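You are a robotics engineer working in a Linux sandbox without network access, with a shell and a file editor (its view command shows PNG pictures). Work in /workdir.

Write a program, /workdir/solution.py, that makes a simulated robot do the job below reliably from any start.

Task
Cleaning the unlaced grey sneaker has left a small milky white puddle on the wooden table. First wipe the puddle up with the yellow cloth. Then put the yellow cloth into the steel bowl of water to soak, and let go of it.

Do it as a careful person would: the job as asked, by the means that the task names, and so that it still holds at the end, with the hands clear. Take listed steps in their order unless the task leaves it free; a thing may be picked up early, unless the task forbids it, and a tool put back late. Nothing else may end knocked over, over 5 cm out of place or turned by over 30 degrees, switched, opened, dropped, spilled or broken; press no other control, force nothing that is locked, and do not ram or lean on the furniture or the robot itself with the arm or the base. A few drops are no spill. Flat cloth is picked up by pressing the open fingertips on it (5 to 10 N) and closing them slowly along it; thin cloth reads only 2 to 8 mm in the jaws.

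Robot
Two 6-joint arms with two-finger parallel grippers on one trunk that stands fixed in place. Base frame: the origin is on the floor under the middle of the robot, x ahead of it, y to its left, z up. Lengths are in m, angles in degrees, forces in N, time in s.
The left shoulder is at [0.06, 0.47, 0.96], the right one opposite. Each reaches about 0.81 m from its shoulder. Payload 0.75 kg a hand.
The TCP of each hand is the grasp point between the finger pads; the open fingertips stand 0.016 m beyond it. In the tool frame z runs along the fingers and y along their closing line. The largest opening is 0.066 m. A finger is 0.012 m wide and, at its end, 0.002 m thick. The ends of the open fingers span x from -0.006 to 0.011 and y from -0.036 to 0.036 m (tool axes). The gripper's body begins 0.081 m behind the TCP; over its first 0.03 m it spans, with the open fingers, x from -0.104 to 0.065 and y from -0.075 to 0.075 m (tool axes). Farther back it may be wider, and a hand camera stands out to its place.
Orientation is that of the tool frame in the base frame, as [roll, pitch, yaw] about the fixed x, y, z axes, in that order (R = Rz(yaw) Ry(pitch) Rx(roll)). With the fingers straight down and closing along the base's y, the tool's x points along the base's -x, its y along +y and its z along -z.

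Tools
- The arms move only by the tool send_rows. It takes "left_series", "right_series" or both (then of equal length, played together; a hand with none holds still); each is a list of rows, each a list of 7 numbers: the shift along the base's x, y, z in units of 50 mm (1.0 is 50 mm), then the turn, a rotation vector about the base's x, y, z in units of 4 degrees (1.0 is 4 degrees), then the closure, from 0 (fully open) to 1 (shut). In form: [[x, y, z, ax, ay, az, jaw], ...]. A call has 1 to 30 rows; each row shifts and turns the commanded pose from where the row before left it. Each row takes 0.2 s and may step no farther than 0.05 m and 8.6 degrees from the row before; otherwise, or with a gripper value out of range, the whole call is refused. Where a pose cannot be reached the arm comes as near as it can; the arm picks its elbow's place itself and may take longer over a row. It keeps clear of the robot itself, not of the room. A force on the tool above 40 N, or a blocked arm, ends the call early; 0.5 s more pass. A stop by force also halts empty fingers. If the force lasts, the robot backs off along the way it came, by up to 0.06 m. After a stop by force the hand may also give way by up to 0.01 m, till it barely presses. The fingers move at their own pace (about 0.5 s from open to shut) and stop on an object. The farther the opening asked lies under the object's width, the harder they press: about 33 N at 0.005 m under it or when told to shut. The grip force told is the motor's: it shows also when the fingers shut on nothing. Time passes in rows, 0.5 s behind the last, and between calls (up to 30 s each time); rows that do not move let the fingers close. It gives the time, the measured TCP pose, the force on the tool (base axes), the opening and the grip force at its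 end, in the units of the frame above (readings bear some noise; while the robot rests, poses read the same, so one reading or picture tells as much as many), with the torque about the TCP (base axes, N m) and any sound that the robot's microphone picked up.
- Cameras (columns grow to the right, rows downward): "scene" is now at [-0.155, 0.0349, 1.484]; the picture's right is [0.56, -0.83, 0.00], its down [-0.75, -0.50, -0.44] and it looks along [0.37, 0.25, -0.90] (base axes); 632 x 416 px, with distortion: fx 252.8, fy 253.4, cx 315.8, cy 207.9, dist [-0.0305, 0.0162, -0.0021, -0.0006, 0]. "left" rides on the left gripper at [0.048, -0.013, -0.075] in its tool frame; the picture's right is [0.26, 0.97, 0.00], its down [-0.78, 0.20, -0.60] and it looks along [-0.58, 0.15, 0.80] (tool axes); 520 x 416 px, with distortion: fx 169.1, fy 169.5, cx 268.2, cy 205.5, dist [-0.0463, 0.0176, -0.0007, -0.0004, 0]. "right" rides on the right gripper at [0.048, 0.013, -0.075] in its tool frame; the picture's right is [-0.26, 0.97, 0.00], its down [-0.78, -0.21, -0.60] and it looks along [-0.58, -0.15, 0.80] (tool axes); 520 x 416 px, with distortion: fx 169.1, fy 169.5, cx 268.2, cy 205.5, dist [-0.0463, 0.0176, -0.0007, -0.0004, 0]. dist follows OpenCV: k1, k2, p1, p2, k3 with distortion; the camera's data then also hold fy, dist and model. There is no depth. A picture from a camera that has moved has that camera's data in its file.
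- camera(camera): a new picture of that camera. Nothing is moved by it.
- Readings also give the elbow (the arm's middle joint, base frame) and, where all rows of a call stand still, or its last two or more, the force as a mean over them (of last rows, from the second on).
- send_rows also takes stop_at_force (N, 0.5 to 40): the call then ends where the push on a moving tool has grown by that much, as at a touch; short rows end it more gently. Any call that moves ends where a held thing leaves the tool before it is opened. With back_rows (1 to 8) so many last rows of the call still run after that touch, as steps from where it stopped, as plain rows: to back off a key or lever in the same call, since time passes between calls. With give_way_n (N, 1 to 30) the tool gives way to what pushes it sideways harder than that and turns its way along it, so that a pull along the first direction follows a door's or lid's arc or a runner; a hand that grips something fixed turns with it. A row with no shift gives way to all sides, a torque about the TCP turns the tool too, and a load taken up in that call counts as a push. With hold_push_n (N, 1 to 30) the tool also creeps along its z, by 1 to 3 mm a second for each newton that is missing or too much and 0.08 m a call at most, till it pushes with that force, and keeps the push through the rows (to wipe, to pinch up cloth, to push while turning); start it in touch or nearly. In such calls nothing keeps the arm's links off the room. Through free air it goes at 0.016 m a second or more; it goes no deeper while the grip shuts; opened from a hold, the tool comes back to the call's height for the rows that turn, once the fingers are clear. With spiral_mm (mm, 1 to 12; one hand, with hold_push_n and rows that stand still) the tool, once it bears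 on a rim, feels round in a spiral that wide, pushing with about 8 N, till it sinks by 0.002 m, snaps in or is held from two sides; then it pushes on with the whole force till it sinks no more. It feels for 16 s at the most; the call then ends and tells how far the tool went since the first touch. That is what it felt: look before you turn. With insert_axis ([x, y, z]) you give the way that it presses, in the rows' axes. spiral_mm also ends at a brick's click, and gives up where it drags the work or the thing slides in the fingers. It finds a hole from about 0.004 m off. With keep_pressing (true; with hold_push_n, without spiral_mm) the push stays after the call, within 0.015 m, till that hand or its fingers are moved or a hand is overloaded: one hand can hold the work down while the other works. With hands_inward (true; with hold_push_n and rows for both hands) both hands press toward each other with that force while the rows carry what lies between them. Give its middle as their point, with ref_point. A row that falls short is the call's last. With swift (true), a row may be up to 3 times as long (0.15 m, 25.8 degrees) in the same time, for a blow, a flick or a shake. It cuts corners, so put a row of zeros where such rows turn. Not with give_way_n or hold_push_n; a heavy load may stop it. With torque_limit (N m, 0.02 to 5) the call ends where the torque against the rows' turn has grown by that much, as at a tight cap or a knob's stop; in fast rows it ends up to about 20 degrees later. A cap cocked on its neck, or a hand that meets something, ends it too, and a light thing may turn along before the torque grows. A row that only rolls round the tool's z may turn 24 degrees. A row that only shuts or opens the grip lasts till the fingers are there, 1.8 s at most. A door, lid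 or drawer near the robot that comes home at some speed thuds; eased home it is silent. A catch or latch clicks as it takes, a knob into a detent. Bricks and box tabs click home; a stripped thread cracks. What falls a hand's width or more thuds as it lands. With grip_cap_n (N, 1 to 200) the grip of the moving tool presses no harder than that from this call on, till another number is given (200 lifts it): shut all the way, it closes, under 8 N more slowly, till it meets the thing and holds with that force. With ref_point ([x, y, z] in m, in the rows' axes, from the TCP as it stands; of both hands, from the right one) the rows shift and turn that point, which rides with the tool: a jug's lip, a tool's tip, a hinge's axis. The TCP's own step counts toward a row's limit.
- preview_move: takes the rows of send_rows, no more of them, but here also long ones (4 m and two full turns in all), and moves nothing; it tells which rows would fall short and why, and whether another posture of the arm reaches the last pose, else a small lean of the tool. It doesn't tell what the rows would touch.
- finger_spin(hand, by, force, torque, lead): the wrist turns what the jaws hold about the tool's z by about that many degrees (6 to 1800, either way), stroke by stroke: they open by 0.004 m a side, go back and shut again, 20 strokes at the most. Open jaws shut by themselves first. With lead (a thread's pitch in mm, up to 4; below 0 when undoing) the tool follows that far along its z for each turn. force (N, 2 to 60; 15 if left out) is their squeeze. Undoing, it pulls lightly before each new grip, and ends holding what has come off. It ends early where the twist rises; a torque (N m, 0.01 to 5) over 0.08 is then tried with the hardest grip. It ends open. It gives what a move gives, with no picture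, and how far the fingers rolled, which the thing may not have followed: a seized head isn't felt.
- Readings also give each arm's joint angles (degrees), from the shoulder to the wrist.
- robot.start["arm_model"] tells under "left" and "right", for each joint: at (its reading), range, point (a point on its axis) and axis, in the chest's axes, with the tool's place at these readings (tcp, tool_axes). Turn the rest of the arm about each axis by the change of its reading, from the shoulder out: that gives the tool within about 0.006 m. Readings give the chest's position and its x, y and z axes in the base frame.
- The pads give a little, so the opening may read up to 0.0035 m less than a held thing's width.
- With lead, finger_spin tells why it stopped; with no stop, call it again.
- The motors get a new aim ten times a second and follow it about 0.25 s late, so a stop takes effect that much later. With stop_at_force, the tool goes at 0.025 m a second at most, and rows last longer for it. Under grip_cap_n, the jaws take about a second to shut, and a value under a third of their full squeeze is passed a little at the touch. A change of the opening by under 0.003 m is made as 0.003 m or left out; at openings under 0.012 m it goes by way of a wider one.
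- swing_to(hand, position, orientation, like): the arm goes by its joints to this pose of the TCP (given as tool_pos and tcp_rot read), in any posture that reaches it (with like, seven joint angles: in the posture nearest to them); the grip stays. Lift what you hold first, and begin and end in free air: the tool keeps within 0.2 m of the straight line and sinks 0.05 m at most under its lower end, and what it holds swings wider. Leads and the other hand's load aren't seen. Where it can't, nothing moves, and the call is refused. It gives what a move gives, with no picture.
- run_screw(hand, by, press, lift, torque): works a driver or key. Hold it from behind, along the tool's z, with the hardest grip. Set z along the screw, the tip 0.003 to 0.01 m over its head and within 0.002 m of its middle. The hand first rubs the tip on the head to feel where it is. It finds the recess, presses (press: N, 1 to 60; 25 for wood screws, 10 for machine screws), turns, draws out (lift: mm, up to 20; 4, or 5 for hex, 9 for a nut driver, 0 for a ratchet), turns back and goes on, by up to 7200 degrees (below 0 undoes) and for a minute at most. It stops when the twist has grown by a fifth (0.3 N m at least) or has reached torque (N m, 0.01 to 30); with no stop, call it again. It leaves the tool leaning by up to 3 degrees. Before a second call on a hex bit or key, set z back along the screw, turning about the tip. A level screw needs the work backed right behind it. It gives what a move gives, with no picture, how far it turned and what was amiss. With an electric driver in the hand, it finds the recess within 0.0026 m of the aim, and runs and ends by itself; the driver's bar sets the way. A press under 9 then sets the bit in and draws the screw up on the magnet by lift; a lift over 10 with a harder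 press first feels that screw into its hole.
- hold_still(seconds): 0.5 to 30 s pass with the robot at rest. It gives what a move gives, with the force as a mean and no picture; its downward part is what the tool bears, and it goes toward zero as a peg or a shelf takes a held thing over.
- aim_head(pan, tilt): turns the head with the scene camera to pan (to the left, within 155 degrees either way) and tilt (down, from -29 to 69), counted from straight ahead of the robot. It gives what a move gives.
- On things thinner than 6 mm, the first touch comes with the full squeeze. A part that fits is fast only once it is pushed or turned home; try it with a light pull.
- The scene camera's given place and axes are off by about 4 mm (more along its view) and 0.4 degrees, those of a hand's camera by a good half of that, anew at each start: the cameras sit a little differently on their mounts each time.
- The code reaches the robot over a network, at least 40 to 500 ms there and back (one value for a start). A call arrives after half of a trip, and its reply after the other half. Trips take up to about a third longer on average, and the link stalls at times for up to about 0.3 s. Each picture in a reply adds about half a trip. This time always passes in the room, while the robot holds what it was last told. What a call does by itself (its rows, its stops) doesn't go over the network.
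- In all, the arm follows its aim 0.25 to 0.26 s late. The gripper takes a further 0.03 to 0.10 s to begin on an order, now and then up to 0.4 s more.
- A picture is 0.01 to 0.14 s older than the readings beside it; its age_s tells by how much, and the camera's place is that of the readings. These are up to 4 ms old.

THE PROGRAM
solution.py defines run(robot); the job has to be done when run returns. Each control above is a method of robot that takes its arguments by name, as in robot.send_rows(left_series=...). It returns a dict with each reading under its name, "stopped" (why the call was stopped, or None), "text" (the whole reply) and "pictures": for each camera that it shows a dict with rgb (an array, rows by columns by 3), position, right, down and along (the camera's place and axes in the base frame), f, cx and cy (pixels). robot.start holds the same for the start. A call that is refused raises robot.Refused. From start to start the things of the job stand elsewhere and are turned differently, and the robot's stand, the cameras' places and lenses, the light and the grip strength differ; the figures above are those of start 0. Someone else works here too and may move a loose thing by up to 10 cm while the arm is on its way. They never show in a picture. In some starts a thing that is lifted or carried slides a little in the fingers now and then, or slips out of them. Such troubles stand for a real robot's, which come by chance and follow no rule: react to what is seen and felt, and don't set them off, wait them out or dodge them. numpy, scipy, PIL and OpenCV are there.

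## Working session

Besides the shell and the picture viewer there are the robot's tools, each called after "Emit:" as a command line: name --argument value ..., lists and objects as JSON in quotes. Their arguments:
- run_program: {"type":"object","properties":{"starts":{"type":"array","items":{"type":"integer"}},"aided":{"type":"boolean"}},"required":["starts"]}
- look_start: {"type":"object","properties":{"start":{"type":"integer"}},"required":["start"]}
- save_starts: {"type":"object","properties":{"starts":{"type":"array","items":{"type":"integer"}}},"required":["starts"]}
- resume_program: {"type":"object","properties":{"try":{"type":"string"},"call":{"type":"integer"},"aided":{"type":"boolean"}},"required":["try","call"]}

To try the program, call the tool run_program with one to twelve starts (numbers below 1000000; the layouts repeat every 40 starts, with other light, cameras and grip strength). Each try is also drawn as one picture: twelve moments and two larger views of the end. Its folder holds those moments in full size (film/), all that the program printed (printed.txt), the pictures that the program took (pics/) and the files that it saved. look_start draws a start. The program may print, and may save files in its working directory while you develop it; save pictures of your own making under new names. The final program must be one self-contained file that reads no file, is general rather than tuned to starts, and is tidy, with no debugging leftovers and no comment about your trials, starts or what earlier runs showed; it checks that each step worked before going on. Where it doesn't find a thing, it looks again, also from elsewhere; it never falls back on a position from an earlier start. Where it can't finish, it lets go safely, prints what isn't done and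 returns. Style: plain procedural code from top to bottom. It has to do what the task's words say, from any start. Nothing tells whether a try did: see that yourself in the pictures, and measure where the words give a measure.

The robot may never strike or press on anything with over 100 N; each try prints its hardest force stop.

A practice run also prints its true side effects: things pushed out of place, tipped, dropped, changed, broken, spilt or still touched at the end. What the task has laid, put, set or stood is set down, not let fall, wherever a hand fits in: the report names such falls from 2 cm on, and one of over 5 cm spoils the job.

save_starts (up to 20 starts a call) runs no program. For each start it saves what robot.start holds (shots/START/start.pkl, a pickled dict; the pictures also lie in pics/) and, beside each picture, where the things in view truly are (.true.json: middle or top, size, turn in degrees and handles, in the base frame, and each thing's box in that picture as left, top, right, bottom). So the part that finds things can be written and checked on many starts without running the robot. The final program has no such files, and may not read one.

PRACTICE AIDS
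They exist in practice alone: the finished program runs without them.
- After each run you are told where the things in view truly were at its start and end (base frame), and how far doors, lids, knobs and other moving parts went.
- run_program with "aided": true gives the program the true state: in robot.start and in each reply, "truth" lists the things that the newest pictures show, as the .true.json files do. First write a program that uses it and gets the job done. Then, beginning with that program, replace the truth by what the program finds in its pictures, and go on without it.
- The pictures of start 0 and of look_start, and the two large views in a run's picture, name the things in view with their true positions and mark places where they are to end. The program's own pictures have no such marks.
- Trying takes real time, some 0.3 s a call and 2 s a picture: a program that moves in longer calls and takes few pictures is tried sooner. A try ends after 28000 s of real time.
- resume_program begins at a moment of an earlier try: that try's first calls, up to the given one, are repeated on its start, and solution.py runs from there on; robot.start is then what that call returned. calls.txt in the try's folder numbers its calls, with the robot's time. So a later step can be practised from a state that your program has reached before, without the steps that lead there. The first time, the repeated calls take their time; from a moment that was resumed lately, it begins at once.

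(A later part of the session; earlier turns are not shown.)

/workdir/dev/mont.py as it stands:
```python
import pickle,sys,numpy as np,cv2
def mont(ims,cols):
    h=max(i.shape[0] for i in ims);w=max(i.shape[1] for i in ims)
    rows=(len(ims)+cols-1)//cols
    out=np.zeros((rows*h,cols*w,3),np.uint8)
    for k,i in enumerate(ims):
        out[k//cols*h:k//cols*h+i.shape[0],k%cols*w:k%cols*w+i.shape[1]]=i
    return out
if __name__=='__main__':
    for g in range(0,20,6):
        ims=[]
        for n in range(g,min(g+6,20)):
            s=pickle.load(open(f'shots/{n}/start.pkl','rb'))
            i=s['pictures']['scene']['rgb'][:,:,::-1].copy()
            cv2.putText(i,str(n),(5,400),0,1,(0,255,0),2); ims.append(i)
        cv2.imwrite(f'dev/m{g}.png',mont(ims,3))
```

```bash
cd /workdir && cat dev/main.py && cat dev/hook.py && ls runs
```

```text
"""Wipe the puddle up with the yellow cloth, then leave the cloth in the bowl of water.

The left hand does the work. Pictures are redrawn as plan views on a level grid, so that
sizes and places can be read from them in metres.
"""
import cv2
import numpy as np
from scipy import ndimage
from scipy.spatial.transform import Rotation

# The room and the robot (m, base frame).
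TABLE_Z = 0.75
BOWL_R, RIM_Z = 0.094, TABLE_Z + 0.087
DECK_X, DECK_Z = 0.18, 0.833            # front edge and top of the plate that bears the arms
SHOULDER = np.array([0.06, 0.47, 0.96])
WRIST_REACH, WRIST_TO_TCP, TCP_TO_TIP = 0.55, 0.2, 0.016
RIGHT_REST = np.array([0.38, -0.45, 1.05])

# Heights of the TCP.
TOUCH_Z = TABLE_Z + TCP_TO_TIP
HOVER_Z = TABLE_Z + 0.19
LOOK_Z = TABLE_Z + 0.30
RELEASE_Z = RIM_Z - 0.027

OPEN, AJAR, SHUT = 0.0, 0.35, 1.0

CELL = 0.002
GRID = np.stack(np.meshgrid(np.arange(0.10, 0.80, CELL), np.arange(-0.35, 0.80, CELL),
                            indexing="ij"), axis=-1)


# ---------------------------------------------------------------- seeing

def length(vectors):
    return np.linalg.norm(vectors, axis=-1)


def unit(vector):
    return vector / max(length(vector), 1e-9)


def take_picture(robot, camera="scene"):
    return robot.camera(camera=camera)["pictures"][camera]


def colour_at(pic, points):
    """The picture's colours at a 2-d array of points in the room; black where out of view."""
    axes = np.array([pic["right"], pic["down"], pic["along"]])
    seen = (points - pic["position"]) @ axes.T
    depth = np.maximum(seen[..., 2], 1e-3)
    x, y = seen[..., 0] / depth, seen[..., 1] / depth
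    r2 = x * x + y * y
    k1, k2, p1, p2, k3 = pic["dist"]
    radial = 1 + r2 * (k1 + r2 * (k2 + r2 * k3))
    u = pic["cx"] + pic["f"] * (x * radial + 2 * p1 * x * y + p2 * (r2 + 2 * x * x))
    v = pic["cy"] + pic["fy"] * (y * radial + 2 * p2 * x * y + p1 * (r2 + 2 * y * y))
    pixels = np.where((r2 < 6)[..., None], np.dstack([u, v]), -10).astype(np.float32)
    return cv2.remap(np.ascontiguousarray(pic["rgb"]), pixels, None, cv2.INTER_LINEAR)


def plan_view(pic, height):
    return colour_at(pic, np.dstack([GRID, np.full(GRID.shape[:2], height)]))


def sight_lines(pic, height):
    """Where the line of sight to each cell of the table passes this height."""
    eye = np.asarray(pic["position"])
    return GRID + (eye[:2] - GRID) * (height - TABLE_Z) / (eye[2] - TABLE_Z)


def hsv_within(rgb, low, high):
    return cv2.inRange(cv2.cvtColor(rgb, cv2.COLOR_RGB2HSV), low, high) > 0


def is_yellow(rgb):
    return hsv_within(rgb, (23, 160, 80), (36, 255, 255))


def is_wood(rgb):
    return hsv_within(rgb, (2, 76, 30), (17, 255, 255))


def is_pale(rgb):
    return hsv_within(rgb, (0, 0, 95), (180, 70, 255))


def area(mask):
    return mask.sum() * CELL ** 2


def grown(mask, by):
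    return cv2.distanceTransform((~mask).astype(np.uint8), cv2.DIST_L2, 5) * CELL <= by


def patches(mask, least_area):
    """The connected parts of a mask, largest first."""
    labels, _ = ndimage.label(mask)
    areas = np.bincount(labels.ravel())[1:] * CELL ** 2
    return [labels == i + 1 for i in np.argsort(-areas) if areas[i] >= least_area]


def find_cloth(pic):
    """The cells that the yellow cloth covers, or None."""
    found = patches(is_yellow(plan_view(pic, TABLE_Z + 0.02)), 0.001)
    return found[0] if found else None


def find_bowl(pic):
    """The middle of the bowl, or None: its rim is a circle with steel inside and wood outside."""
    view = plan_view(pic, RIM_Z)
    steel = (view[..., 1] > 0.82 * view[..., 0]) & (view[..., 1] > 75) & ~is_yellow(view)
    votes = steel.astype(np.float32) - (is_wood(view) & ~steel)
    half = int((BOWL_R + 0.012) / CELL)
    inward = BOWL_R - np.hypot(*np.mgrid[-half:half + 1, -half:half + 1]) * CELL
    ring = np.sign(inward) * ((abs(inward) > 0.002) & (abs(inward) < 0.010))
    fit = cv2.filter2D(votes, -1, ring / abs(ring).sum(), borderType=cv2.BORDER_CONSTANT)
    return GRID[np.unravel_index(fit.argmax(), fit.shape)] if fit.max() > 0.45 else None


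def table_in_sight(pic, bowl):
    """The cells of the table that neither the robot's deck nor the bowl hides."""
    return ((sight_lines(pic, DECK_Z)[..., 0] > DECK_X + 0.018)
            & (length(sight_lines(pic, RIM_Z) - bowl) > BOWL_R + 0.012))


def find_puddle(pic, bowl):
    """The cells of the puddle, or None: a small, evenly pale patch with wood all round it."""
    view = plan_view(pic, TABLE_Z)
    wood, free = is_wood(view), table_in_sight(pic, bowl) & ~is_yellow(view)
    pale = is_pale(view) & (length(sight_lines(pic, RIM_Z) - bowl) > BOWL_R + 0.004)
    best, best_score = None, 0.6
    for patch in patches(ndimage.binary_opening(pale, iterations=3), 0.001):
        around = grown(patch, 0.016) & ~grown(patch, 0.006) & free
        if area(patch) > 0.02 or length(GRID[patch].mean(0) - SHOULDER[:2]) > 0.65:
            continue
        core = view[ndimage.binary_erosion(patch, iterations=2)].astype(float)
        if area(around) > 0.0008:
            score = wood[around].mean() - 3 * core[:, 1].std() / core[:, 1].mean()
            if score > best_score:
                best, best_score = patch, score
    return best


def find_smears(pic, puddle, bowl):
    """The cells in and round the puddle that are still milky, or None if they can't be seen."""
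    view = plan_view(pic, TABLE_Z)
    covered = is_yellow(view) | hsv_within(view, (0, 0, 0), (180, 60, 85))
    table = table_in_sight(pic, bowl)
    bare = table & ~grown(covered, 0.008)
    if area(puddle & bare) < 0.9 * area(puddle & table):
        return None
    smooth = cv2.GaussianBlur(view.astype(np.float32), (0, 0), 1.5)
    whiteness = smooth[..., 2] / (smooth[..., 0] + 1)
    of_wood = np.median(whiteness[bare & grown(puddle, 0.08) & ~grown(puddle, 0.01)])
    return bare & grown(puddle, 0.06) & (whiteness > of_wood + 0.08)


def cloth_and_rim(pic, bowl):
    """The areas of cloth that show inside and outside the bowl's rim."""
    yellow = ndimage.binary_opening(is_yellow(plan_view(pic, RIM_Z)))
    inside = length(GRID - bowl) < BOWL_R + 0.005
    return area(yellow & inside), area(yellow & ~inside)


def hanging_length(pic, tcp):
    """At most how far the cloth hangs below the TCP; 0 if none hangs there."""
    across = unit(np.cross(tcp - pic["position"], [0, 0, 1]))
    drop, side = np.meshgrid(np.arange(0, 0.4, CELL), np.arange(-0.15, 0.15, CELL), indexing="ij")
    points = tcp + side[..., None] * across - drop[..., None] * [0, 0, 1]
    for patch in patches(is_yellow(colour_at(pic, points)), 0.001):
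        if np.hypot(drop, side)[patch].min() < 0.035:
            return drop[patch].max()
    return 0.0


# ---------------------------------------------------------------- planning

def tool_turn(yaw, lean=(0, 0)):
    """Fingers down, turned by yaw, the wrist leaning along the level vector lean (degrees)."""
    return (Rotation.from_rotvec([-lean[1], lean[0], 0], degrees=True)
            * Rotation.from_euler("xyz", [180, 0, 180 + yaw], degrees=True))


def in_reach(tcp, turn):
    return length(tcp - turn.apply([0, 0, WRIST_TO_TCP]) - SHOULDER) < WRIST_REACH


def upright_turn(tcp, yaw):
    """The most upright turn of the tool with which the arm reaches this place with ease."""
    inward = unit(SHOULDER[:2] - tcp[:2])
    turns = [tool_turn(yaw, lean * inward) for lean in range(0, 43, 3)]
    return next((turn for turn in turns if in_reach(tcp, turn)), turns[-1])


def gripper_outline(opening):
    """Points on the gripper's outside, in tool axes from the fingertips."""
    fingers = [(x, side * (opening / 2 + 0.003 + 0.023 * t), -0.061 * t)
               for t in (0, 0.5, 1) for x in (-0.006 - 0.019 * t, 0.011 + 0.019 * t)
               for side in (-1, 1)]
    rail = [(x, y, -0.089) for x in (-0.022, 0.022) for y in np.linspace(-0.075, 0.075, 7)]
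    cameras = [(x, y, z) for x, z in ((0.052, -0.088), (0.065, -0.1), (-0.1, -0.108), (-0.115, -0.129))
               for y in (-0.022, 0.022)]
    return np.array(fingers + rail + cameras)


def clearance(spots, turn, opening, bowl):
    """The gripper's distance from deck and bowl with its tips on each spot of the table."""
    outline = turn.apply(gripper_outline(opening))
    xy, z = spots[:, None] + outline[:, :2], TABLE_Z + outline[:, 2]
    deck = np.hypot(np.maximum(xy[..., 0] - DECK_X, 0), np.maximum(z - DECK_Z, 0))
    rim = np.hypot(np.maximum(length(xy - bowl) - BOWL_R - 0.006, 0), np.maximum(z - RIM_Z, 0))
    return np.minimum(deck, rim).min(axis=1)


def tcp_over(spots, turn):
    """The TCP's places that put the fingertips on these spots of the table."""
    return np.insert(spots, 2, TABLE_Z, axis=-1) - turn.apply([0, 0, TCP_TO_TIP])


def fit_gripper(targets, spots, turns, opening, bowl):
    """Of (turn, cost) pairs, the turn that gets nearest to the targets, and the TCP's places."""
    best, least = None, np.inf
    for turn, cost in turns:
        free = spots[(clearance(spots, turn, opening, bowl) > 0.016)
                     & in_reach(tcp_over(spots, turn), turn)]
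        if len(free):
            misses = length(targets[:, None] - free)
            cost += misses.min(axis=1).mean()
            if cost < least:
                best, least = (turn, tcp_over(free[misses.argmin(axis=1)], turn)), cost
    if best is None:
        raise InterruptedError("the gripper has no room there")
    return best


def plan_pinch(cloth, bowl):
    """A turn and a place for pinching the cloth near its middle, both fingertips level."""
    middle = GRID[cloth].mean(axis=0)
    depth = ndimage.distance_transform_edt(cloth) * CELL
    spots = GRID[::2, ::2][depth[::2, ::2] >= min(0.015, depth.max() / 2)]
    outward = middle - SHOULDER[:2]
    turns = []
    for twist in (0, -30, 30, -60, 60, 90):
        yaw = np.arctan2(outward[1], outward[0]) + np.radians(twist)
        ahead = np.array([np.cos(yaw), np.sin(yaw)])
        turns += [(tool_turn(np.degrees(yaw), lean * ahead), 6e-4 * abs(lean) + 5e-5 * abs(twist))
                  for lean in range(-42, 25, 6)]
    turn, places = fit_gripper(middle[None], spots, turns, 0.066, bowl)
    return turn, places[0]


def spiral(laps, radii, count):
    """Points round the origin whose radius runs through the radii at these numbers of laps."""
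    lap = np.linspace(0, laps[-1], count)
    return np.interp(lap, laps, radii)[:, None] * np.c_[np.cos(2 * np.pi * lap), np.sin(2 * np.pi * lap)]


def plan_wipe(wet, bowl):
    """A turn and a path of the TCP that circles over the wet cells, clear of deck and bowl."""
    low, high = GRID[wet].min(axis=0), GRID[wet].max(axis=0)
    middle, radius = (low + high) / 2, np.clip((high - low).max() / 2, 0.03, 0.06)
    targets = middle + radius * spiral([0, 0.5, 2, 3.5, 5, 6.3, 7], [0, 1, 1, 0.35, 1, 1, 0], 91)
    spots = GRID[::2, ::2][length(GRID[::2, ::2] - middle) < radius + 0.05]
    turns = [(tool_turn(yaw, (ahead, left)), 1.5e-4 * np.hypot(ahead, left) + 2e-5 * abs(yaw))
             for yaw in (-60, -30, 0, 30) for ahead in (0, 10, 20) for left in (-25, -12, 0, 12)]
    return fit_gripper(targets, spots, turns, 0.004, bowl)


# ---------------------------------------------------------------- moving

def tcp_now(job):
    return np.array(job["reading"]["left_tool_pos"])


def turn_now(job):
    return Rotation.from_euler("xyz", job["reading"]["left_tcp_rot"], degrees=True)


def yaw_of(turn):
    ahead = turn.apply([-1, 0, 0])
    return np.degrees(np.arctan2(ahead[1], ahead[0]))


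def row(jaw, shift=(0, 0, 0), spin=(0, 0, 0)):
    return [float(v) for v in (*np.divide(shift, 0.05), *np.divide(spin, 4), jaw)]


def play(robot, job, rows, **options):
    """Send rows to the left hand. A call that is stopped interrupts the step under way."""
    for first in range(0, len(rows), 30):
        job["reading"] = robot.send_rows(left_series=rows[first:first + 30], **options)
        if job["reading"]["stopped"]:
            raise InterruptedError(job["reading"]["stopped"])


def move(robot, job, goal, turn=None, step=0.03):
    """Go straight to the goal; with no turn given, as upright as the arm's reach allows."""
    goal = np.asarray(goal, float)
    if turn is None:
        turn = upright_turn(goal, yaw_of(turn_now(job)))
    shift, spin = goal - tcp_now(job), (turn * turn_now(job).inv()).as_rotvec(degrees=True)
    count = int(max(length(shift) / step, length(spin) / 7)) + 1
    play(robot, job, [row(job["jaw"], shift / count, spin / count)] * count)


def rise(robot, job, height):
    if tcp_now(job)[2] < height - 0.02:
        move(robot, job, [*tcp_now(job)[:2], height], step=0.025)


def set_jaw(robot, job, jaw, count, **options):
    rows = [row(value) for value in np.linspace(job["jaw"], jaw, count + 1)[1:]]
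    job["jaw"] = jaw
    play(robot, job, rows + [row(jaw)] * 2, **options)


def press_down(robot, job, force, below):
    """Creep down till the fingertips bear on the table through the cloth."""
    for _ in range(3):
        play(robot, job, [row(job["jaw"])] * 7, hold_push_n=force)
        if tcp_now(job)[2] < below:
            return
    raise InterruptedError("the fingers don't get down to the table")


def park_right_hand(robot, job):
    shift = RIGHT_REST - job["reading"]["right_tool_pos"]
    if length(shift) > 0.08:
        count = int(length(shift) / 0.045) + 1
        job["reading"] = robot.send_rows(right_series=[row(OPEN, shift / count)] * count)
    if length(RIGHT_REST - job["reading"]["right_tool_pos"]) > 0.1:
        raise InterruptedError("the right hand doesn't get out of the way")


# ---------------------------------------------------------------- the steps

def views(robot, job):
    """Pictures from the head: first as things stand, then with the hand and the head moved."""
    yield take_picture(robot)
    for place, pan, tilt in (((0.40, 0.16), 20, 55), ((0.33, 0.10), 5, 45), ((0.30, 0.55), 30, 60)):
        rise(robot, job, HOVER_Z)
        move(robot, job, [*place, LOOK_Z + 0.03])
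        robot.aim_head(pan=pan, tilt=tilt)
        yield take_picture(robot)


def look_for(robot, job, name, find):
    """Look till the bowl and the named thing both show. Gives the picture and the thing."""
    for pic in views(robot, job):
        bowl = find_bowl(pic)
        if bowl is not None:
            job["bowl"] = bowl
            found = find(pic)
            if found is not None:
                return pic, found
    raise InterruptedError(f"can't see {name}")


def bowl_has_moved(job, pic):
    bowl = find_bowl(pic)
    if bowl is None or length(bowl - job["bowl"]) < 0.012:
        return False
    job["bowl"] = bowl
    return True


def holds_cloth(robot, job):
    """Whether the fingers feel the cloth or, failing that, it is seen hanging from them."""
    if job["jaw"] != SHUT:
        return False
    if job["reading"]["left_gripper_width"] > 0.001:
        return True
    rise(robot, job, HOVER_Z + 0.05)
    return hanging_length(take_picture(robot), tcp_now(job)) > 0


def pick_up_cloth(robot, job):
    rise(robot, job, HOVER_Z)
    job["jaw"] = OPEN
    pic, cloth = look_for(robot, job, "the yellow cloth", find_cloth)
    turn, place = plan_pinch(cloth, job["bowl"])
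    above = np.array([*place[:2], HOVER_Z])
    move(robot, job, above, upright_turn(above, yaw_of(turn)), step=0.04)
    move(robot, job, place + [0, 0, 0.07], turn)
    pic = take_picture(robot)
    still = find_cloth(pic)
    if bowl_has_moved(job, pic) or still is None or area(still & ~grown(cloth, 0.01)) > 0.05 * area(cloth):
        raise InterruptedError("the cloth or the bowl has moved")
    move(robot, job, place + [0, 0, 0.012], turn, step=0.015)
    press_down(robot, job, 5, below=place[2] + 0.015)
    set_jaw(robot, job, SHUT, 5, hold_push_n=5)
    if job["reading"]["left_grip_force"] < 15:
        play(robot, job, [row(0.94), row(SHUT), row(SHUT)])
    rise(robot, job, HOVER_Z + 0.02)


def wipe_puddle(robot, job):
    turn, path = plan_wipe(job["wet"], job["bowl"])
    free_side = unit(unit(path[0, :2] - job["bowl"]) + [1, 0])
    rise(robot, job, HOVER_Z)
    move(robot, job, [*(path[0, :2] + 0.06 * free_side), HOVER_Z], tool_turn(yaw_of(turn)))
    if bowl_has_moved(job, take_picture(robot)):
        raise InterruptedError("the bowl has moved")
    move(robot, job, path[0] + [*(0.03 * free_side), 0.06], turn, step=0.02)
    move(robot, job, path[0] + [0, 0, 0.015], turn, step=0.015)
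    press_down(robot, job, 3, below=path[0, 2] + 0.025)
    play(robot, job, [row(SHUT, shift) for shift in np.diff(path, axis=0)], hold_push_n=3)
    move(robot, job, [*(path[-1, :2] + 0.04 * free_side), HOVER_Z], turn, step=0.025)


def check_table(robot, job):
    """Hold the cloth beyond the puddle and note what is left of it."""
    middle = GRID[job["puddle"]].mean(axis=0)
    move(robot, job, [*(middle + [0.09, -0.03]), LOOK_Z - 0.02])
    _, job["wet"] = look_for(robot, job, "the wiped place",
                             lambda pic: find_smears(pic, job["puddle"], job["bowl"]))
    job["wiped"] = area(job["wet"]) < 1e-4


def put_cloth_in_bowl(robot, job):
    rise(robot, job, LOOK_Z - 0.02)
    pic, _ = look_for(robot, job, "the bowl", find_bowl)
    height = RIM_Z + np.clip(hanging_length(pic, tcp_now(job)), 0.18, 0.3)
    rise(robot, job, height)
    move(robot, job, [*job["bowl"], height], step=0.02)
    move(robot, job, [*job["bowl"], height - 0.02])
    if bowl_has_moved(job, take_picture(robot)):
        raise InterruptedError("the bowl has moved")
    move(robot, job, [*job["bowl"], RIM_Z + 0.06], step=0.015)
    if bowl_has_moved(job, take_picture(robot)):
        raise InterruptedError("the bowl has moved")
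    # Circling on the way down draws corners that hang over the rim into the bowl.
    helix = np.c_[spiral([0, 0.3, 1.5, 2], [0, 0.045, 0.045, 0], 31), np.linspace(0, -0.07, 31)]
    play(robot, job, [row(SHUT, shift) for shift in np.diff(helix, axis=0)])
    move(robot, job, [*job["bowl"], RELEASE_Z], step=0.012)
    set_jaw(robot, job, AJAR, 2)
    rise(robot, job, LOOK_Z)


def cloth_is_in_bowl(robot, job):
    rise(robot, job, LOOK_Z)
    pic, _ = look_for(robot, job, "the yellow cloth", find_cloth)
    inside, outside = cloth_and_rim(pic, job["bowl"])
    return inside > 0.003 and outside < 0.1 * inside


def let_go_safely(robot, job):
    """Lay a cloth that is still held on the table, and lift the hand clear."""
    if holds_cloth(robot, job):
        turn, path = plan_wipe(job["puddle"], job["bowl"])
        rise(robot, job, HOVER_Z)
        move(robot, job, [*path[0, :2], tcp_now(job)[2]])
        move(robot, job, path[0] + [0, 0, 0.03], turn, step=0.02)
        set_jaw(robot, job, AJAR, 2)
    rise(robot, job, LOOK_Z)


def run(robot):
    job = {"reading": robot.start, "jaw": OPEN, "wiped": False}
    try:
        park_right_hand(robot, job)
        robot.aim_head(pan=20, tilt=52)
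        _, job["puddle"] = look_for(robot, job, "the puddle", lambda pic: find_puddle(pic, job["bowl"]))
    except (InterruptedError, robot.Refused) as trouble:
        print(f"Not done: the puddle isn't wiped and the cloth isn't in the bowl ({trouble}).")
        return
    job["wet"] = job["puddle"]

    # Each pass checks how things stand and takes the step that is due.
    for _ in range(14):
        try:
            if not holds_cloth(robot, job):
                if job["wiped"] and cloth_is_in_bowl(robot, job):
                    print("Done: the puddle is wiped up and the cloth is soaking in the bowl.")
                    return
                pick_up_cloth(robot, job)
            elif not job["wiped"]:
                wipe_puddle(robot, job)
                check_table(robot, job)
            else:
                put_cloth_in_bowl(robot, job)
        except (InterruptedError, robot.Refused) as trouble:
            print(f"Trying again: {trouble}")

    try:
        let_go_safely(robot, job)
    except (InterruptedError, robot.Refused) as trouble:
        print(f"Couldn't get clear: {trouble}")
    print("Not done:", "" if job["wiped"] else "the puddle isn't all wiped up and",
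          "the cloth isn't in the bowl.")


# ---- development logging
_run = run
def _wrap(name, fmt):
    f = globals().get(name)
    if f is None: return
    def g(*a, **k):
        out = f(*a, **k)
        print('   ', name, '->', fmt(out))
        return out
    globals()[name] = g
_m = lambda m: None if m is None else (round(area(m)*1e4,1), GRID[m].mean(0).round(3).tolist() if m.any() else '')
for _n in ('find_cloth','find_puddle','find_smears'): _wrap(_n, _m)
for _n in ('find_bowl','cloth_and_rim','hanging_length','holds_cloth','cloth_is_in_bowl'): _wrap(_n, lambda o: None if o is None else np.round(np.array(o,float),4).tolist())
_wrap('fit_gripper', lambda o: (round(yaw_of(o[0])), (-o[0].apply([0,0,1])).round(2).tolist(), o[1].min(0).round(3).tolist(), o[1].max(0).round(3).tolist()))
class _Log:
    def __init__(s, r): s.r=r; s.start=r.start; s.Refused=r.Refused; s.n=0
    def __getattr__(s, name):
        def f(**k):
            import sys
            r = getattr(s.r, name)(**k); s.n+=1
            if name=='send_rows': s.last=r
            fr=sys._getframe(1); who=[]
            while fr and fr.f_code.co_name not in ('run',): who.append(fr.f_code.co_name); fr=fr.f_back
            who='<'.join(w for w in who if w not in('play','take_picture','g'))
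            if name=='send_rows':
                print(f"{s.n} {who} t={r['t']:.1f} p={r['left_tool_pos']} r={r['left_tcp_rot']} F={r['left_wrist_force']} w={r['left_gripper_width']} g={r['left_grip_force']} j5={r['left_joint angles'][5]}", r['stopped'] or '', [l for l in r['text'].splitlines() if not l.startswith(('t:','left','right_','chest','head'))] or '')
            else:
                print(s.n, who, name, k)
                for x in r.get('truth') or []:
                    if name=='camera' and (x['name']=='steel bowl' or x['name']=='microfibre cloth' and x['lies_open']!=0.44): print('      TRUE',x['name'],x['centre'],x.get('corners',''),x.get('top_z',''),x.get('own_corners',''))
            return r
        return f
def run(robot):
    L=_Log(robot)
    _run(L)
    p=take_picture(L,'left'); b=find_bowl(p)
    if b is not None: cloth_and_rim(p,b)
    job={'reading':L.last,'jaw':AJAR}
    if L.last['left_gripper_width']>0.02:
        move(L,job,[0.25,0.2,0.98],tool_turn(0,(15,0)),step=0.045); take_picture(L,'left')
002_start8
003_start0
004_start0
005_start0
006_start8
007_start1
007_start13
007_start17
008_start17
009_start17
010_start10
010_start11
010_start12
010_start14
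010_start2
010_start3
010_start4
010_start5
010_start6
010_start7
010_start8
010_start9
```

```bash
cd /workdir && cat runs/010_start5/printed.txt | cut -c1-260; cat dev/pm.py dev/res.py
```

```text
1  aim_head {'pan': 20, 'tilt': 52}
2 views<look_for camera {'camera': 'scene'}
      TRUE microfibre cloth [0.388, 0.047, 0.768] [[0.493, 0.097, 0.764], [0.366, 0.128, 0.77], [0.248, 0.012, 0.753], [0.414, -0.029, 0.768]] 0.801 [[0.248, 0.012, 0.753], [0.348, 0.005, 0.778], [0.493, 0.097, 0.764], [0.365, 0.119, 0.752]]
      TRUE steel bowl [0.397, 0.332, 0.793]   
    find_bowl -> [0.392, 0.332]
    find_puddle -> (np.float64(51.7), [0.279, 0.192])
    holds_cloth -> 0.0
3 views<look_for<pick_up_cloth camera {'camera': 'scene'}
      TRUE microfibre cloth [0.388, 0.047, 0.768] [[0.493, 0.097, 0.764], [0.366, 0.128, 0.77], [0.248, 0.012, 0.753], [0.414, -0.029, 0.768]] 0.801 [[0.248, 0.012, 0.753], [0.348, 0.005, 0.778], [0.493, 0.097, 0.764], [0.365, 0.119, 0.752]]
      TRUE steel bowl [0.397, 0.332, 0.793]   
    find_bowl -> [0.392, 0.332]
    find_cloth -> (np.float64(324.4), [0.381, 0.05])
    fit_gripper -> (-53, [-0.0, -0.0, 1.0], [0.38, 0.05, 0.766], [0.38, 0.05, 0.766])
4 move<pick_up_cloth t=4.0 p=[0.3772, 0.0548, 0.935] r=[-179.6, 2.2, 127.8] F=[-13.1, 17.2, -3.3] w=0.066 g=0.0 j5=80.2  
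5 move<pick_up_cloth t=5.4 p=[0.3823, 0.0444, 0.8418] r=[-179.8, 1.1, 127.3] F=[3.4, -4.3, 6.1] w=0.066 g=0.1 j5=69.7  
6 pick_up_cloth camera {'camera': 'scene'}
      TRUE microfibre cloth [0.388, 0.047, 0.768] [[0.493, 0.097, 0.764], [0.366, 0.128, 0.77], [0.248, 0.012, 0.753], [0.414, -0.029, 0.768]] 0.801 [[0.248, 0.012, 0.753], [0.348, 0.005, 0.778], [0.493, 0.097, 0.764], [0.365, 0.119, 0.752]]
      TRUE steel bowl [0.397, 0.332, 0.793]   
    find_cloth -> (np.float64(250.8), [0.358, 0.052])
    find_bowl -> [0.39, 0.33]
7 move<pick_up_cloth t=7.1 p=[0.3788, 0.0505, 0.778] r=[179.9, 0.0, 127.0] F=[3.3, -4.8, 5.3] w=0.066 g=0.0 j5=62.1  
8 press_down<pick_up_cloth t=9.1 p=[0.38, 0.0498, 0.7715] r=[179.8, 0.4, 127.0] F=[-2.5, 4.0, 14.0] w=0.066 g=0.0 j5=61.1  
9 set_jaw<pick_up_cloth t=12.6 p=[0.3859, 0.0533, 0.7721] r=[179.2, 0.5, 127.2] F=[2.3, 1.6, 9.0] w=0.0043 g=25.2 j5=61.0  
10 move<rise<pick_up_cloth t=14.8 p=[0.3796, 0.052, 0.9249] r=[-179.4, 2.3, 126.9] F=[-1.8, -0.3, -9.1] w=0.0042 g=25.3 j5=78.8  
    holds_cloth -> 1.0
    fit_gripper -> (30, [0.0, -0.0, 1.0], [0.252, 0.15, 0.766], [0.324, 0.238, 0.766])
11 move<wipe_puddle t=17.9 p=[0.3075, 0.1363, 0.9582] r=[177.6, 3.3, -150.6] F=[10.9, -15.8, 0.2] w=0.0035 g=25.1 j5=77.0  
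12 wipe_puddle camera {'camera': 'scene'}
      TRUE microfibre cloth [0.3, 0.136, 0.897] [[0.345, 0.197, 0.89], [0.195, 0.132, 0.886], [0.288, 0.067, 0.908], [0.385, 0.142, 0.881]] 0.975 [[0.287, 0.097, 0.826], [0.344, 0.153, 0.953], [0.327, 0.122, 0.786], [0.243, 0.081, 0.862]]
      TRUE steel bowl [0.397, 0.332, 0.793]   
    find_bowl -> [0.392, 0.332]
13 move<wipe_puddle t=20.0 p=[0.2904, 0.1691, 0.8443] r=[-178.1, 0.5, -149.6] F=[0.9, -2.7, 6.9] w=0.0035 g=24.5 j5=49.1  
14 move<wipe_puddle t=21.6 p=[0.2815, 0.1909, 0.7798] r=[-179.5, -0.2, -150.1] F=[1.7, -4.2, 7.8] w=0.0035 g=25.1 j5=37.9  
15 press_down<wipe_puddle t=23.6 p=[0.2821, 0.1909, 0.7763] r=[-179.3, -0.2, -150.0] F=[1.8, -4.2, 9.4] w=0.0035 g=25.7 j5=37.0  
16 wipe_puddle t=30.1 p=[0.2752, 0.2223, 0.7705] r=[-178.9, 0.2, -149.4] F=[14.1, -6.5, 13.4] w=0.0035 g=24.9 j5=32.2  
17 wipe_puddle t=36.7 p=[0.2641, 0.1642, 0.7715] r=[180.0, -0.1, -149.8] F=[-8.1, 13.4, 11.4] w=0.0035 g=24.4 j5=38.3  
18 wipe_puddle t=43.3 p=[0.2861, 0.1877, 0.7709] r=[-179.0, -0.1, -149.7] F=[11.7, -12.5, 8.7] w=0.0035 g=24.9 j5=36.2  
19 move<wipe_puddle t=45.2 p=[0.2924, 0.1679, 0.9187] r=[176.6, -0.5, -149.9] F=[0.4, 1.3, -10.1] w=0.0035 g=24.9 j5=69.2  
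20 move<check_table t=46.8 p=[0.3657, 0.158, 1.0441] r=[-178.1, 0.3, -150.4] F=[-14.1, 14.1, -8.2] w=0.0035 g=25.0 j5=89.4  
21 views<look_for<check_table camera {'camera': 'scene'}
      TRUE microfibre cloth [0.365, 0.15, 0.979] [[0.404, 0.206, 0.966], [0.274, 0.132, 0.955], [0.33, 0.076, 0.941], [0.447, 0.146, 0.924]] 1.062 [[0.336, 0.12, 0.918], [0.365, 0.166, 1.023], [0.406, 0.134, 0.874], [0.33, 0.076, 0.941]]
      TRUE steel bowl [0.397, 0.332, 0.793]   
    find_bowl -> [0.392, 0.332]
    find_smears -> (np.float64(2.8), [0.267, 0.23])
    holds_cloth -> 1.0
    fit_gripper -> (30, [0.0, -0.0, 1.0], [0.252, 0.202, 0.766], [0.296, 0.258, 0.766])
22 move<wipe_puddle t=48.7 p=[0.2939, 0.1747, 0.9324] r=[178.4, -0.3, -149.8] F=[11.7, -13.6, -1.4] w=0.0035 g=24.7 j5=69.1  
23 wipe_puddle camera {'camera': 'scene'}
      TRUE microfibre cloth [0.289, 0.171, 0.865] [[0.319, 0.231, 0.855], [0.195, 0.157, 0.848], [0.259, 0.114, 0.818], [0.366, 0.174, 0.804]] 0.949 [[0.258, 0.137, 0.806], [0.291, 0.182, 0.91], [0.322, 0.164, 0.757], [0.259, 0.114, 0.818]]
      TRUE steel bowl [0.397, 0.332, 0.793]   
    find_bowl -> [0.392, 0.332]
24 move<wipe_puddle t=50.6 p=[0.2749, 0.1989, 0.8419] r=[-178.0, 0.3, -150.2] F=[1.2, -1.8, 6.7] w=0.0035 g=25.2 j5=45.8  
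25 move<wipe_puddle t=52.1 p=[0.2705, 0.2286, 0.7799] r=[-179.6, -0.1, -149.8] F=[0.6, -4.0, 6.7] w=0.0035 g=25.2 j5=34.1  
26 press_down<wipe_puddle t=54.1 p=[0.2706, 0.2287, 0.7744] r=[-179.4, -0.1, -149.7] F=[0.0, -1.6, 10.7] w=0.0035 g=25.2 j5=32.9  
27 wipe_puddle t=60.7 p=[0.268, 0.2501, 0.7715] r=[-178.4, 0.4, -149.5] F=[14.5, -7.7, 12.8] w=0.0035 g=25.3 j5=28.9  
28 wipe_puddle t=67.2 p=[0.2585, 0.2104, 0.7721] r=[-179.6, 0.2, -149.9] F=[-6.8, 13.7, 12.1] w=0.0035 g=24.9 j5=33.4  
29 wipe_puddle t=73.8 p=[0.2721, 0.2275, 0.772] r=[-179.5, 0.0, -150.1] F=[7.2, -8.0, 9.8] w=0.0035 g=25.0 j5=32.6  
30 move<wipe_puddle t=75.8 p=[0.2796, 0.198, 0.9236] r=[177.6, -0.2, -149.6] F=[0.7, 0.1, -10.5] w=0.0035 g=25.1 j5=66.8  
31 move<check_table t=77.5 p=[0.3674, 0.16, 1.0399] r=[-178.6, 0.2, -149.9] F=[-14.0, 12.9, -8.9] w=0.0035 g=25.1 j5=89.3  
32 views<look_for<check_table camera {'camera': 'scene'}
      TRUE microfibre cloth [0.363, 0.154, 0.973] [[0.398, 0.217, 0.966], [0.266, 0.14, 0.959], [0.326, 0.09, 0.931], [0.44, 0.153, 0.912]] 1.058 [[0.331, 0.129, 0.911], [0.365, 0.156, 0.994], [0.397, 0.159, 0.859], [0.326, 0.09, 0.931]]
      TRUE steel bowl [0.397, 0.332, 0.793]   
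    find_bowl -> [0.392, 0.332]
    find_smears -> (np.float64(0.0), '')
    holds_cloth -> 1.0
33 views<look_for<put_cloth_in_bowl camera {'camera': 'scene'}
      TRUE microfibre cloth [0.363, 0.155, 0.973] [[0.401, 0.215, 0.966], [0.264, 0.148, 0.96], [0.317, 0.096, 0.931], [0.442, 0.153, 0.912]] 1.058 [[0.331, 0.124, 0.913], [0.365, 0.157, 0.994], [0.399, 0.162, 0.86], [0.317, 0.096, 0.931]]
      TRUE steel bowl [0.397, 0.332, 0.793]   
    find_bowl -> [0.392, 0.332]
    find_bowl -> [0.392, 0.332]
    hanging_length -> 0.22
34 move<put_cloth_in_bowl t=80.3 p=[0.3978, 0.3282, 1.0486] r=[179.5, -1.0, -149.7] F=[16.3, -6.9, 2.5] w=0.0035 g=24.9 j5=89.2  
35 move<put_cloth_in_bowl t=81.0 p=[0.3903, 0.3337, 1.0381] r=[179.7, -0.3, -149.8] F=[16.4, -6.0, 5.4] w=0.0035 g=24.8 j5=86.3  
36 put_cloth_in_bowl camera {'camera': 'scene'}
      TRUE microfibre cloth [0.385, 0.329, 0.972] [[0.425, 0.389, 0.964], [0.287, 0.319, 0.96], [0.341, 0.269, 0.931], [0.463, 0.323, 0.911]] 1.057 [[0.35, 0.301, 0.913], [0.387, 0.332, 0.993], [0.42, 0.331, 0.859], [0.341, 0.269, 0.931]]
      TRUE steel bowl [0.397, 0.332, 0.793]   
    find_bowl -> [0.392, 0.332]
37 move<put_cloth_in_bowl t=83.7 p=[0.3892, 0.3332, 0.9123] r=[-178.3, 1.2, -149.7] F=[3.2, -0.8, 8.0] w=0.0035 g=24.7 j5=59.7  
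38 put_cloth_in_bowl camera {'camera': 'scene'}
      TRUE microfibre cloth [0.383, 0.329, 0.848] [[0.426, 0.388, 0.838], [0.282, 0.331, 0.841], [0.346, 0.281, 0.855], [0.456, 0.31, 0.784]] 0.93 [[0.35, 0.305, 0.786], [0.387, 0.332, 0.867], [0.411, 0.342, 0.756], [0.327, 0.31, 0.807]]
      TRUE steel bowl [0.397, 0.332, 0.793]   
    find_bowl -> [0.392, 0.332]
39 put_cloth_in_bowl t=90.5 p=[0.3879, 0.3336, 0.8366] r=[-179.0, 0.8, -149.7] F=[6.4, -4.3, 3.2] w=0.0035 g=25.2 j5=46.6  
40 move<put_cloth_in_bowl t=91.6 p=[0.3879, 0.3335, 0.8114] r=[179.9, 0.0, -149.9] F=[-12.1, 3.9, 5.2] w=0.0035 g=24.9 j5=44.0  
41 set_jaw<put_cloth_in_bowl t=93.2 p=[0.3893, 0.3328, 0.8115] r=[180.0, 0.0, -149.8] F=[-9.9, 3.1, 3.4] w=0.0424 g=0.0 j5=44.0  
42 move<rise<put_cloth_in_bowl t=95.8 p=[0.3935, 0.3321, 1.0348] r=[178.7, -0.9, -149.8] F=[1.9, -0.1, -9.4] w=0.0424 g=0.0 j5=87.1  
    holds_cloth -> 0.0
43 views<look_for<cloth_is_in_bowl camera {'camera': 'scene'}
      TRUE microfibre cloth [0.391, 0.326, 0.787] [[0.41, 0.384, 0.769], [0.333, 0.333, 0.797], [0.392, 0.258, 0.799], [0.458, 0.316, 0.785]] 0.846 [[0.365, 0.334, 0.768], [0.384, 0.346, 0.792], [0.408, 0.34, 0.756], [0.386, 0.301, 0.755]]
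      TRUE steel bowl [0.397, 0.332, 0.793]   
    find_bowl -> [0.392, 0.332]
    find_cloth -> (np.float64(87.1), [0.411, 0.333])
    cloth_and_rim -> [0.0072, 0.0]
    cloth_is_in_bowl -> 1.0
Done: the puddle is wiped up and the cloth is soaking in the bowl.
44  camera {'camera': 'left'}
      TRUE microfibre cloth [0.391, 0.326, 0.787] [[0.41, 0.384, 0.769], [0.333, 0.333, 0.797], [0.392, 0.258, 0.799], [0.458, 0.316, 0.785]] 0.846 [[0.365, 0.334, 0.768], [0.384, 0.346, 0.792], [0.408, 0.34, 0.756], [0.386, 0.301, 0.755]]
      TRUE steel bowl [0.397, 0.332, 0.793]   
    find_bowl -> [0.386, 0.328]
    cloth_and_rim -> [0.0086, 0.0]
45 move t=97.7 p=[0.2472, 0.2039, 0.9952] r=[-178.5, -13.4, -179.3] F=[0.7, -1.1, 6.9] w=0.0424 g=0.1 j5=84.2  
46  camera {'camera': 'left'}
      TRUE microfibre cloth [0.391, 0.326, 0.787] [[0.41, 0.384, 0.769], [0.333, 0.333, 0.797], [0.392, 0.258, 0.799], [0.458, 0.316, 0.785]] 0.846 [[0.365, 0.334, 0.768], [0.384, 0.346, 0.792], [0.408, 0.34, 0.756], [0.386, 0.301, 0.755]]
      TRUE steel bowl [0.397, 0.332, 0.793]   
import sys,glob,cv2,os,numpy as np
sys.path.insert(0,'/workdir/dev')
from mont import mont
from geo import *
d=sys.argv[1]; pats=sys.argv[2:] or ['*']
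fs=sorted(set(f for p in pats for f in glob.glob(f'{d}/pics/{p}.png') if not os.path.basename(f).startswith('000')))
ims=[]
for f in fs:
    i=cv2.imread(f)
    if 'scene' in f:
        p=loadpic(f);u,v=proj(p,[0.36,0.19,0.82])[0].astype(int)
        i=cv2.copyMakeBorder(i,200,200,200,200,0);u+=200;v+=200
        w=int(p['f']*0.42);h=int(w*0.8)
        i=cv2.resize(i[v-h:v+h,u-w:u+w],(490,392),interpolation=cv2.INTER_CUBIC)
    else: i=cv2.resize(i,(490,392))
    cv2.putText(i,os.path.basename(f)[:-4],(5,385),0,.6,(0,255,0),2);ims.append(i)
cv2.imwrite('/workdir/dev/a.png',mont(ims,min(4,len(ims))))
print(len(ims))
import sys,glob,os
sys.path.insert(0,'/workdir/dev')
from geo import *
from mont import mont
cx,cy=map(float,sys.argv[1:3])
ims=[]
for f in sys.argv[3:]:
    p=loadpic(f)
    im=top(p,0.75,x=(cx-.12,cx+.12),y=(cy-.12,cy+.12),res=0.0005,grid=False)
    cv2.putText(im,f.split('/')[-3][:3]+' '+os.path.basename(f)[:-4],(5,470),0,.6,(0,255,0),2);ims.append(im)
cv2.imwrite('/workdir/dev/b.png',mont(ims,min(4,len(ims))))
```

```bash
cd /workdir && ls runs/010_start5/pics && python dev/res.py 0.28 0.19 runs/010_start5/pics/*scene.png runs/010_start5/pics/*left.png 2>&1 | tail -3; cat dev/geo.py dev/mont.py; cat runs/010_start5/pics/*.true.json 2>/dev/null | head -50; ls runs/010_start5
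```

```text
000_left.json
000_left.png
000_right.json
000_right.png
000_scene.json
000_scene.png
002_scene.json
002_scene.png
003_scene.json
003_scene.png
006_scene.json
006_scene.png
014_scene.json
014_scene.png
027_scene.json
027_scene.png
029_scene.json
029_scene.png
042_scene.json
042_scene.png
043_scene.json
043_scene.png
046_scene.json
046_scene.png
048_scene.json
048_scene.png
055_scene.json
055_scene.png
056_left.json
056_left.png
058_left.json
058_left.png
import numpy as np,cv2,pickle,json
def K(p): return np.array([[p['f'],0,p['cx']],[0,p.get('fy',p['f']),p['cy']],[0,0,1.]])
def Rm(p): return np.array([p['right'],p['down'],p['along']],float)
def rays(p,uv):
    uv=np.asarray(uv,float).reshape(-1,1,2)
    n=cv2.undistortPointsIter(uv,K(p),np.asarray(p['dist'],float),None,None,(3,50,1e-9)).reshape(-1,2)
    return np.c_[n,np.ones(len(n))]@Rm(p)
def onplane(p,uv,z):
    d=rays(p,uv);o=np.asarray(p['position']);return o+d*((z-o[2])/d[:,2])[:,None]
def proj(p,P):
    c=(np.asarray(P,float).reshape(-1,3)-p['position'])@Rm(p).T
    z=np.maximum(c[:,2],1e-6);x=c[:,0]/z;y=c[:,1]/z;r=x*x+y*y
    k1,k2,p1,p2,k3=p['dist'];s=1+k1*r+k2*r*r+k3*r**3
    u=(x*s+2*p1*x*y+p2*(r+2*x*x))*p['f']+p['cx'];v=(y*s+p1*(r+2*y*y)+2*p2*x*y)*p['fy']+p['cy']
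    bad=(c[:,2]<0.01)|(r>6)
    u[bad]=-1e4;v[bad]=-1e4
    return np.c_[u,v]
def top(p,z,x=(0.05,0.75),y=(-0.2,0.7),res=0.001,grid=True):
    xs=np.arange(x[1],x[0],-res);ys=np.arange(y[1],y[0],-res)
    Y,X=np.meshgrid(ys,xs)
    uv=proj(p,np.c_[X.ravel(),Y.ravel(),np.full(X.size,z)]).astype(np.float32).reshape(*X.shape,2)
    im=cv2.remap(p['rgb'][:,:,::-1].copy(),uv[...,0],uv[...,1],cv2.INTER_LINEAR)
    if grid:
        for g in np.arange(-1,1,0.1):
            r=int(round((x[1]-g)/res));c=int(round((y[1]-g)/res))
            if 0<=r<im.shape[0]: im[r,::4]=(0,255,0);cv2.putText(im,f'{g:.1f}',(2,r),0,.4,(0,255,0))
            if 0<=c<im.shape[1]: im[::4,c]=(0,255,0);cv2.putText(im,f'{g:.1f}',(c,12),0,.4,(0,255,0))
    return im
def load(n): return pickle.load(open(f'/workdir/shots/{n}/start.pkl','rb'))
def loadpic(path):
    p=json.load(open(path.replace('.png','.json')))
    for k in ('position','right','down','along','dist'): p[k]=np.array(p[k],float)
    p['rgb']=cv2.imread(path)[:,:,::-1].copy();return p
import pickle,sys,numpy as np,cv2
def mont(ims,cols):
    h=max(i.shape[0] for i in ims);w=max(i.shape[1] for i in ims)
    rows=(len(ims)+cols-1)//cols
    out=np.zeros((rows*h,cols*w,3),np.uint8)
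    for k,i in enumerate(ims):
        out[k//cols*h:k//cols*h+i.shape[0],k%cols*w:k%cols*w+i.shape[1]]=i
    return out
if __name__=='__main__':
    for g in range(0,20,6):
        ims=[]
        for n in range(g,min(g+6,20)):
            s=pickle.load(open(f'shots/{n}/start.pkl','rb'))
            i=s['pictures']['scene']['rgb'][:,:,::-1].copy()
            cv2.putText(i,str(n),(5,400),0,1,(0,255,0),2); ims.append(i)
        cv2.imwrite(f'dev/m{g}.png',mont(ims,3))
calls.txt
film
film.png
pics
printed.txt
solution.py
```

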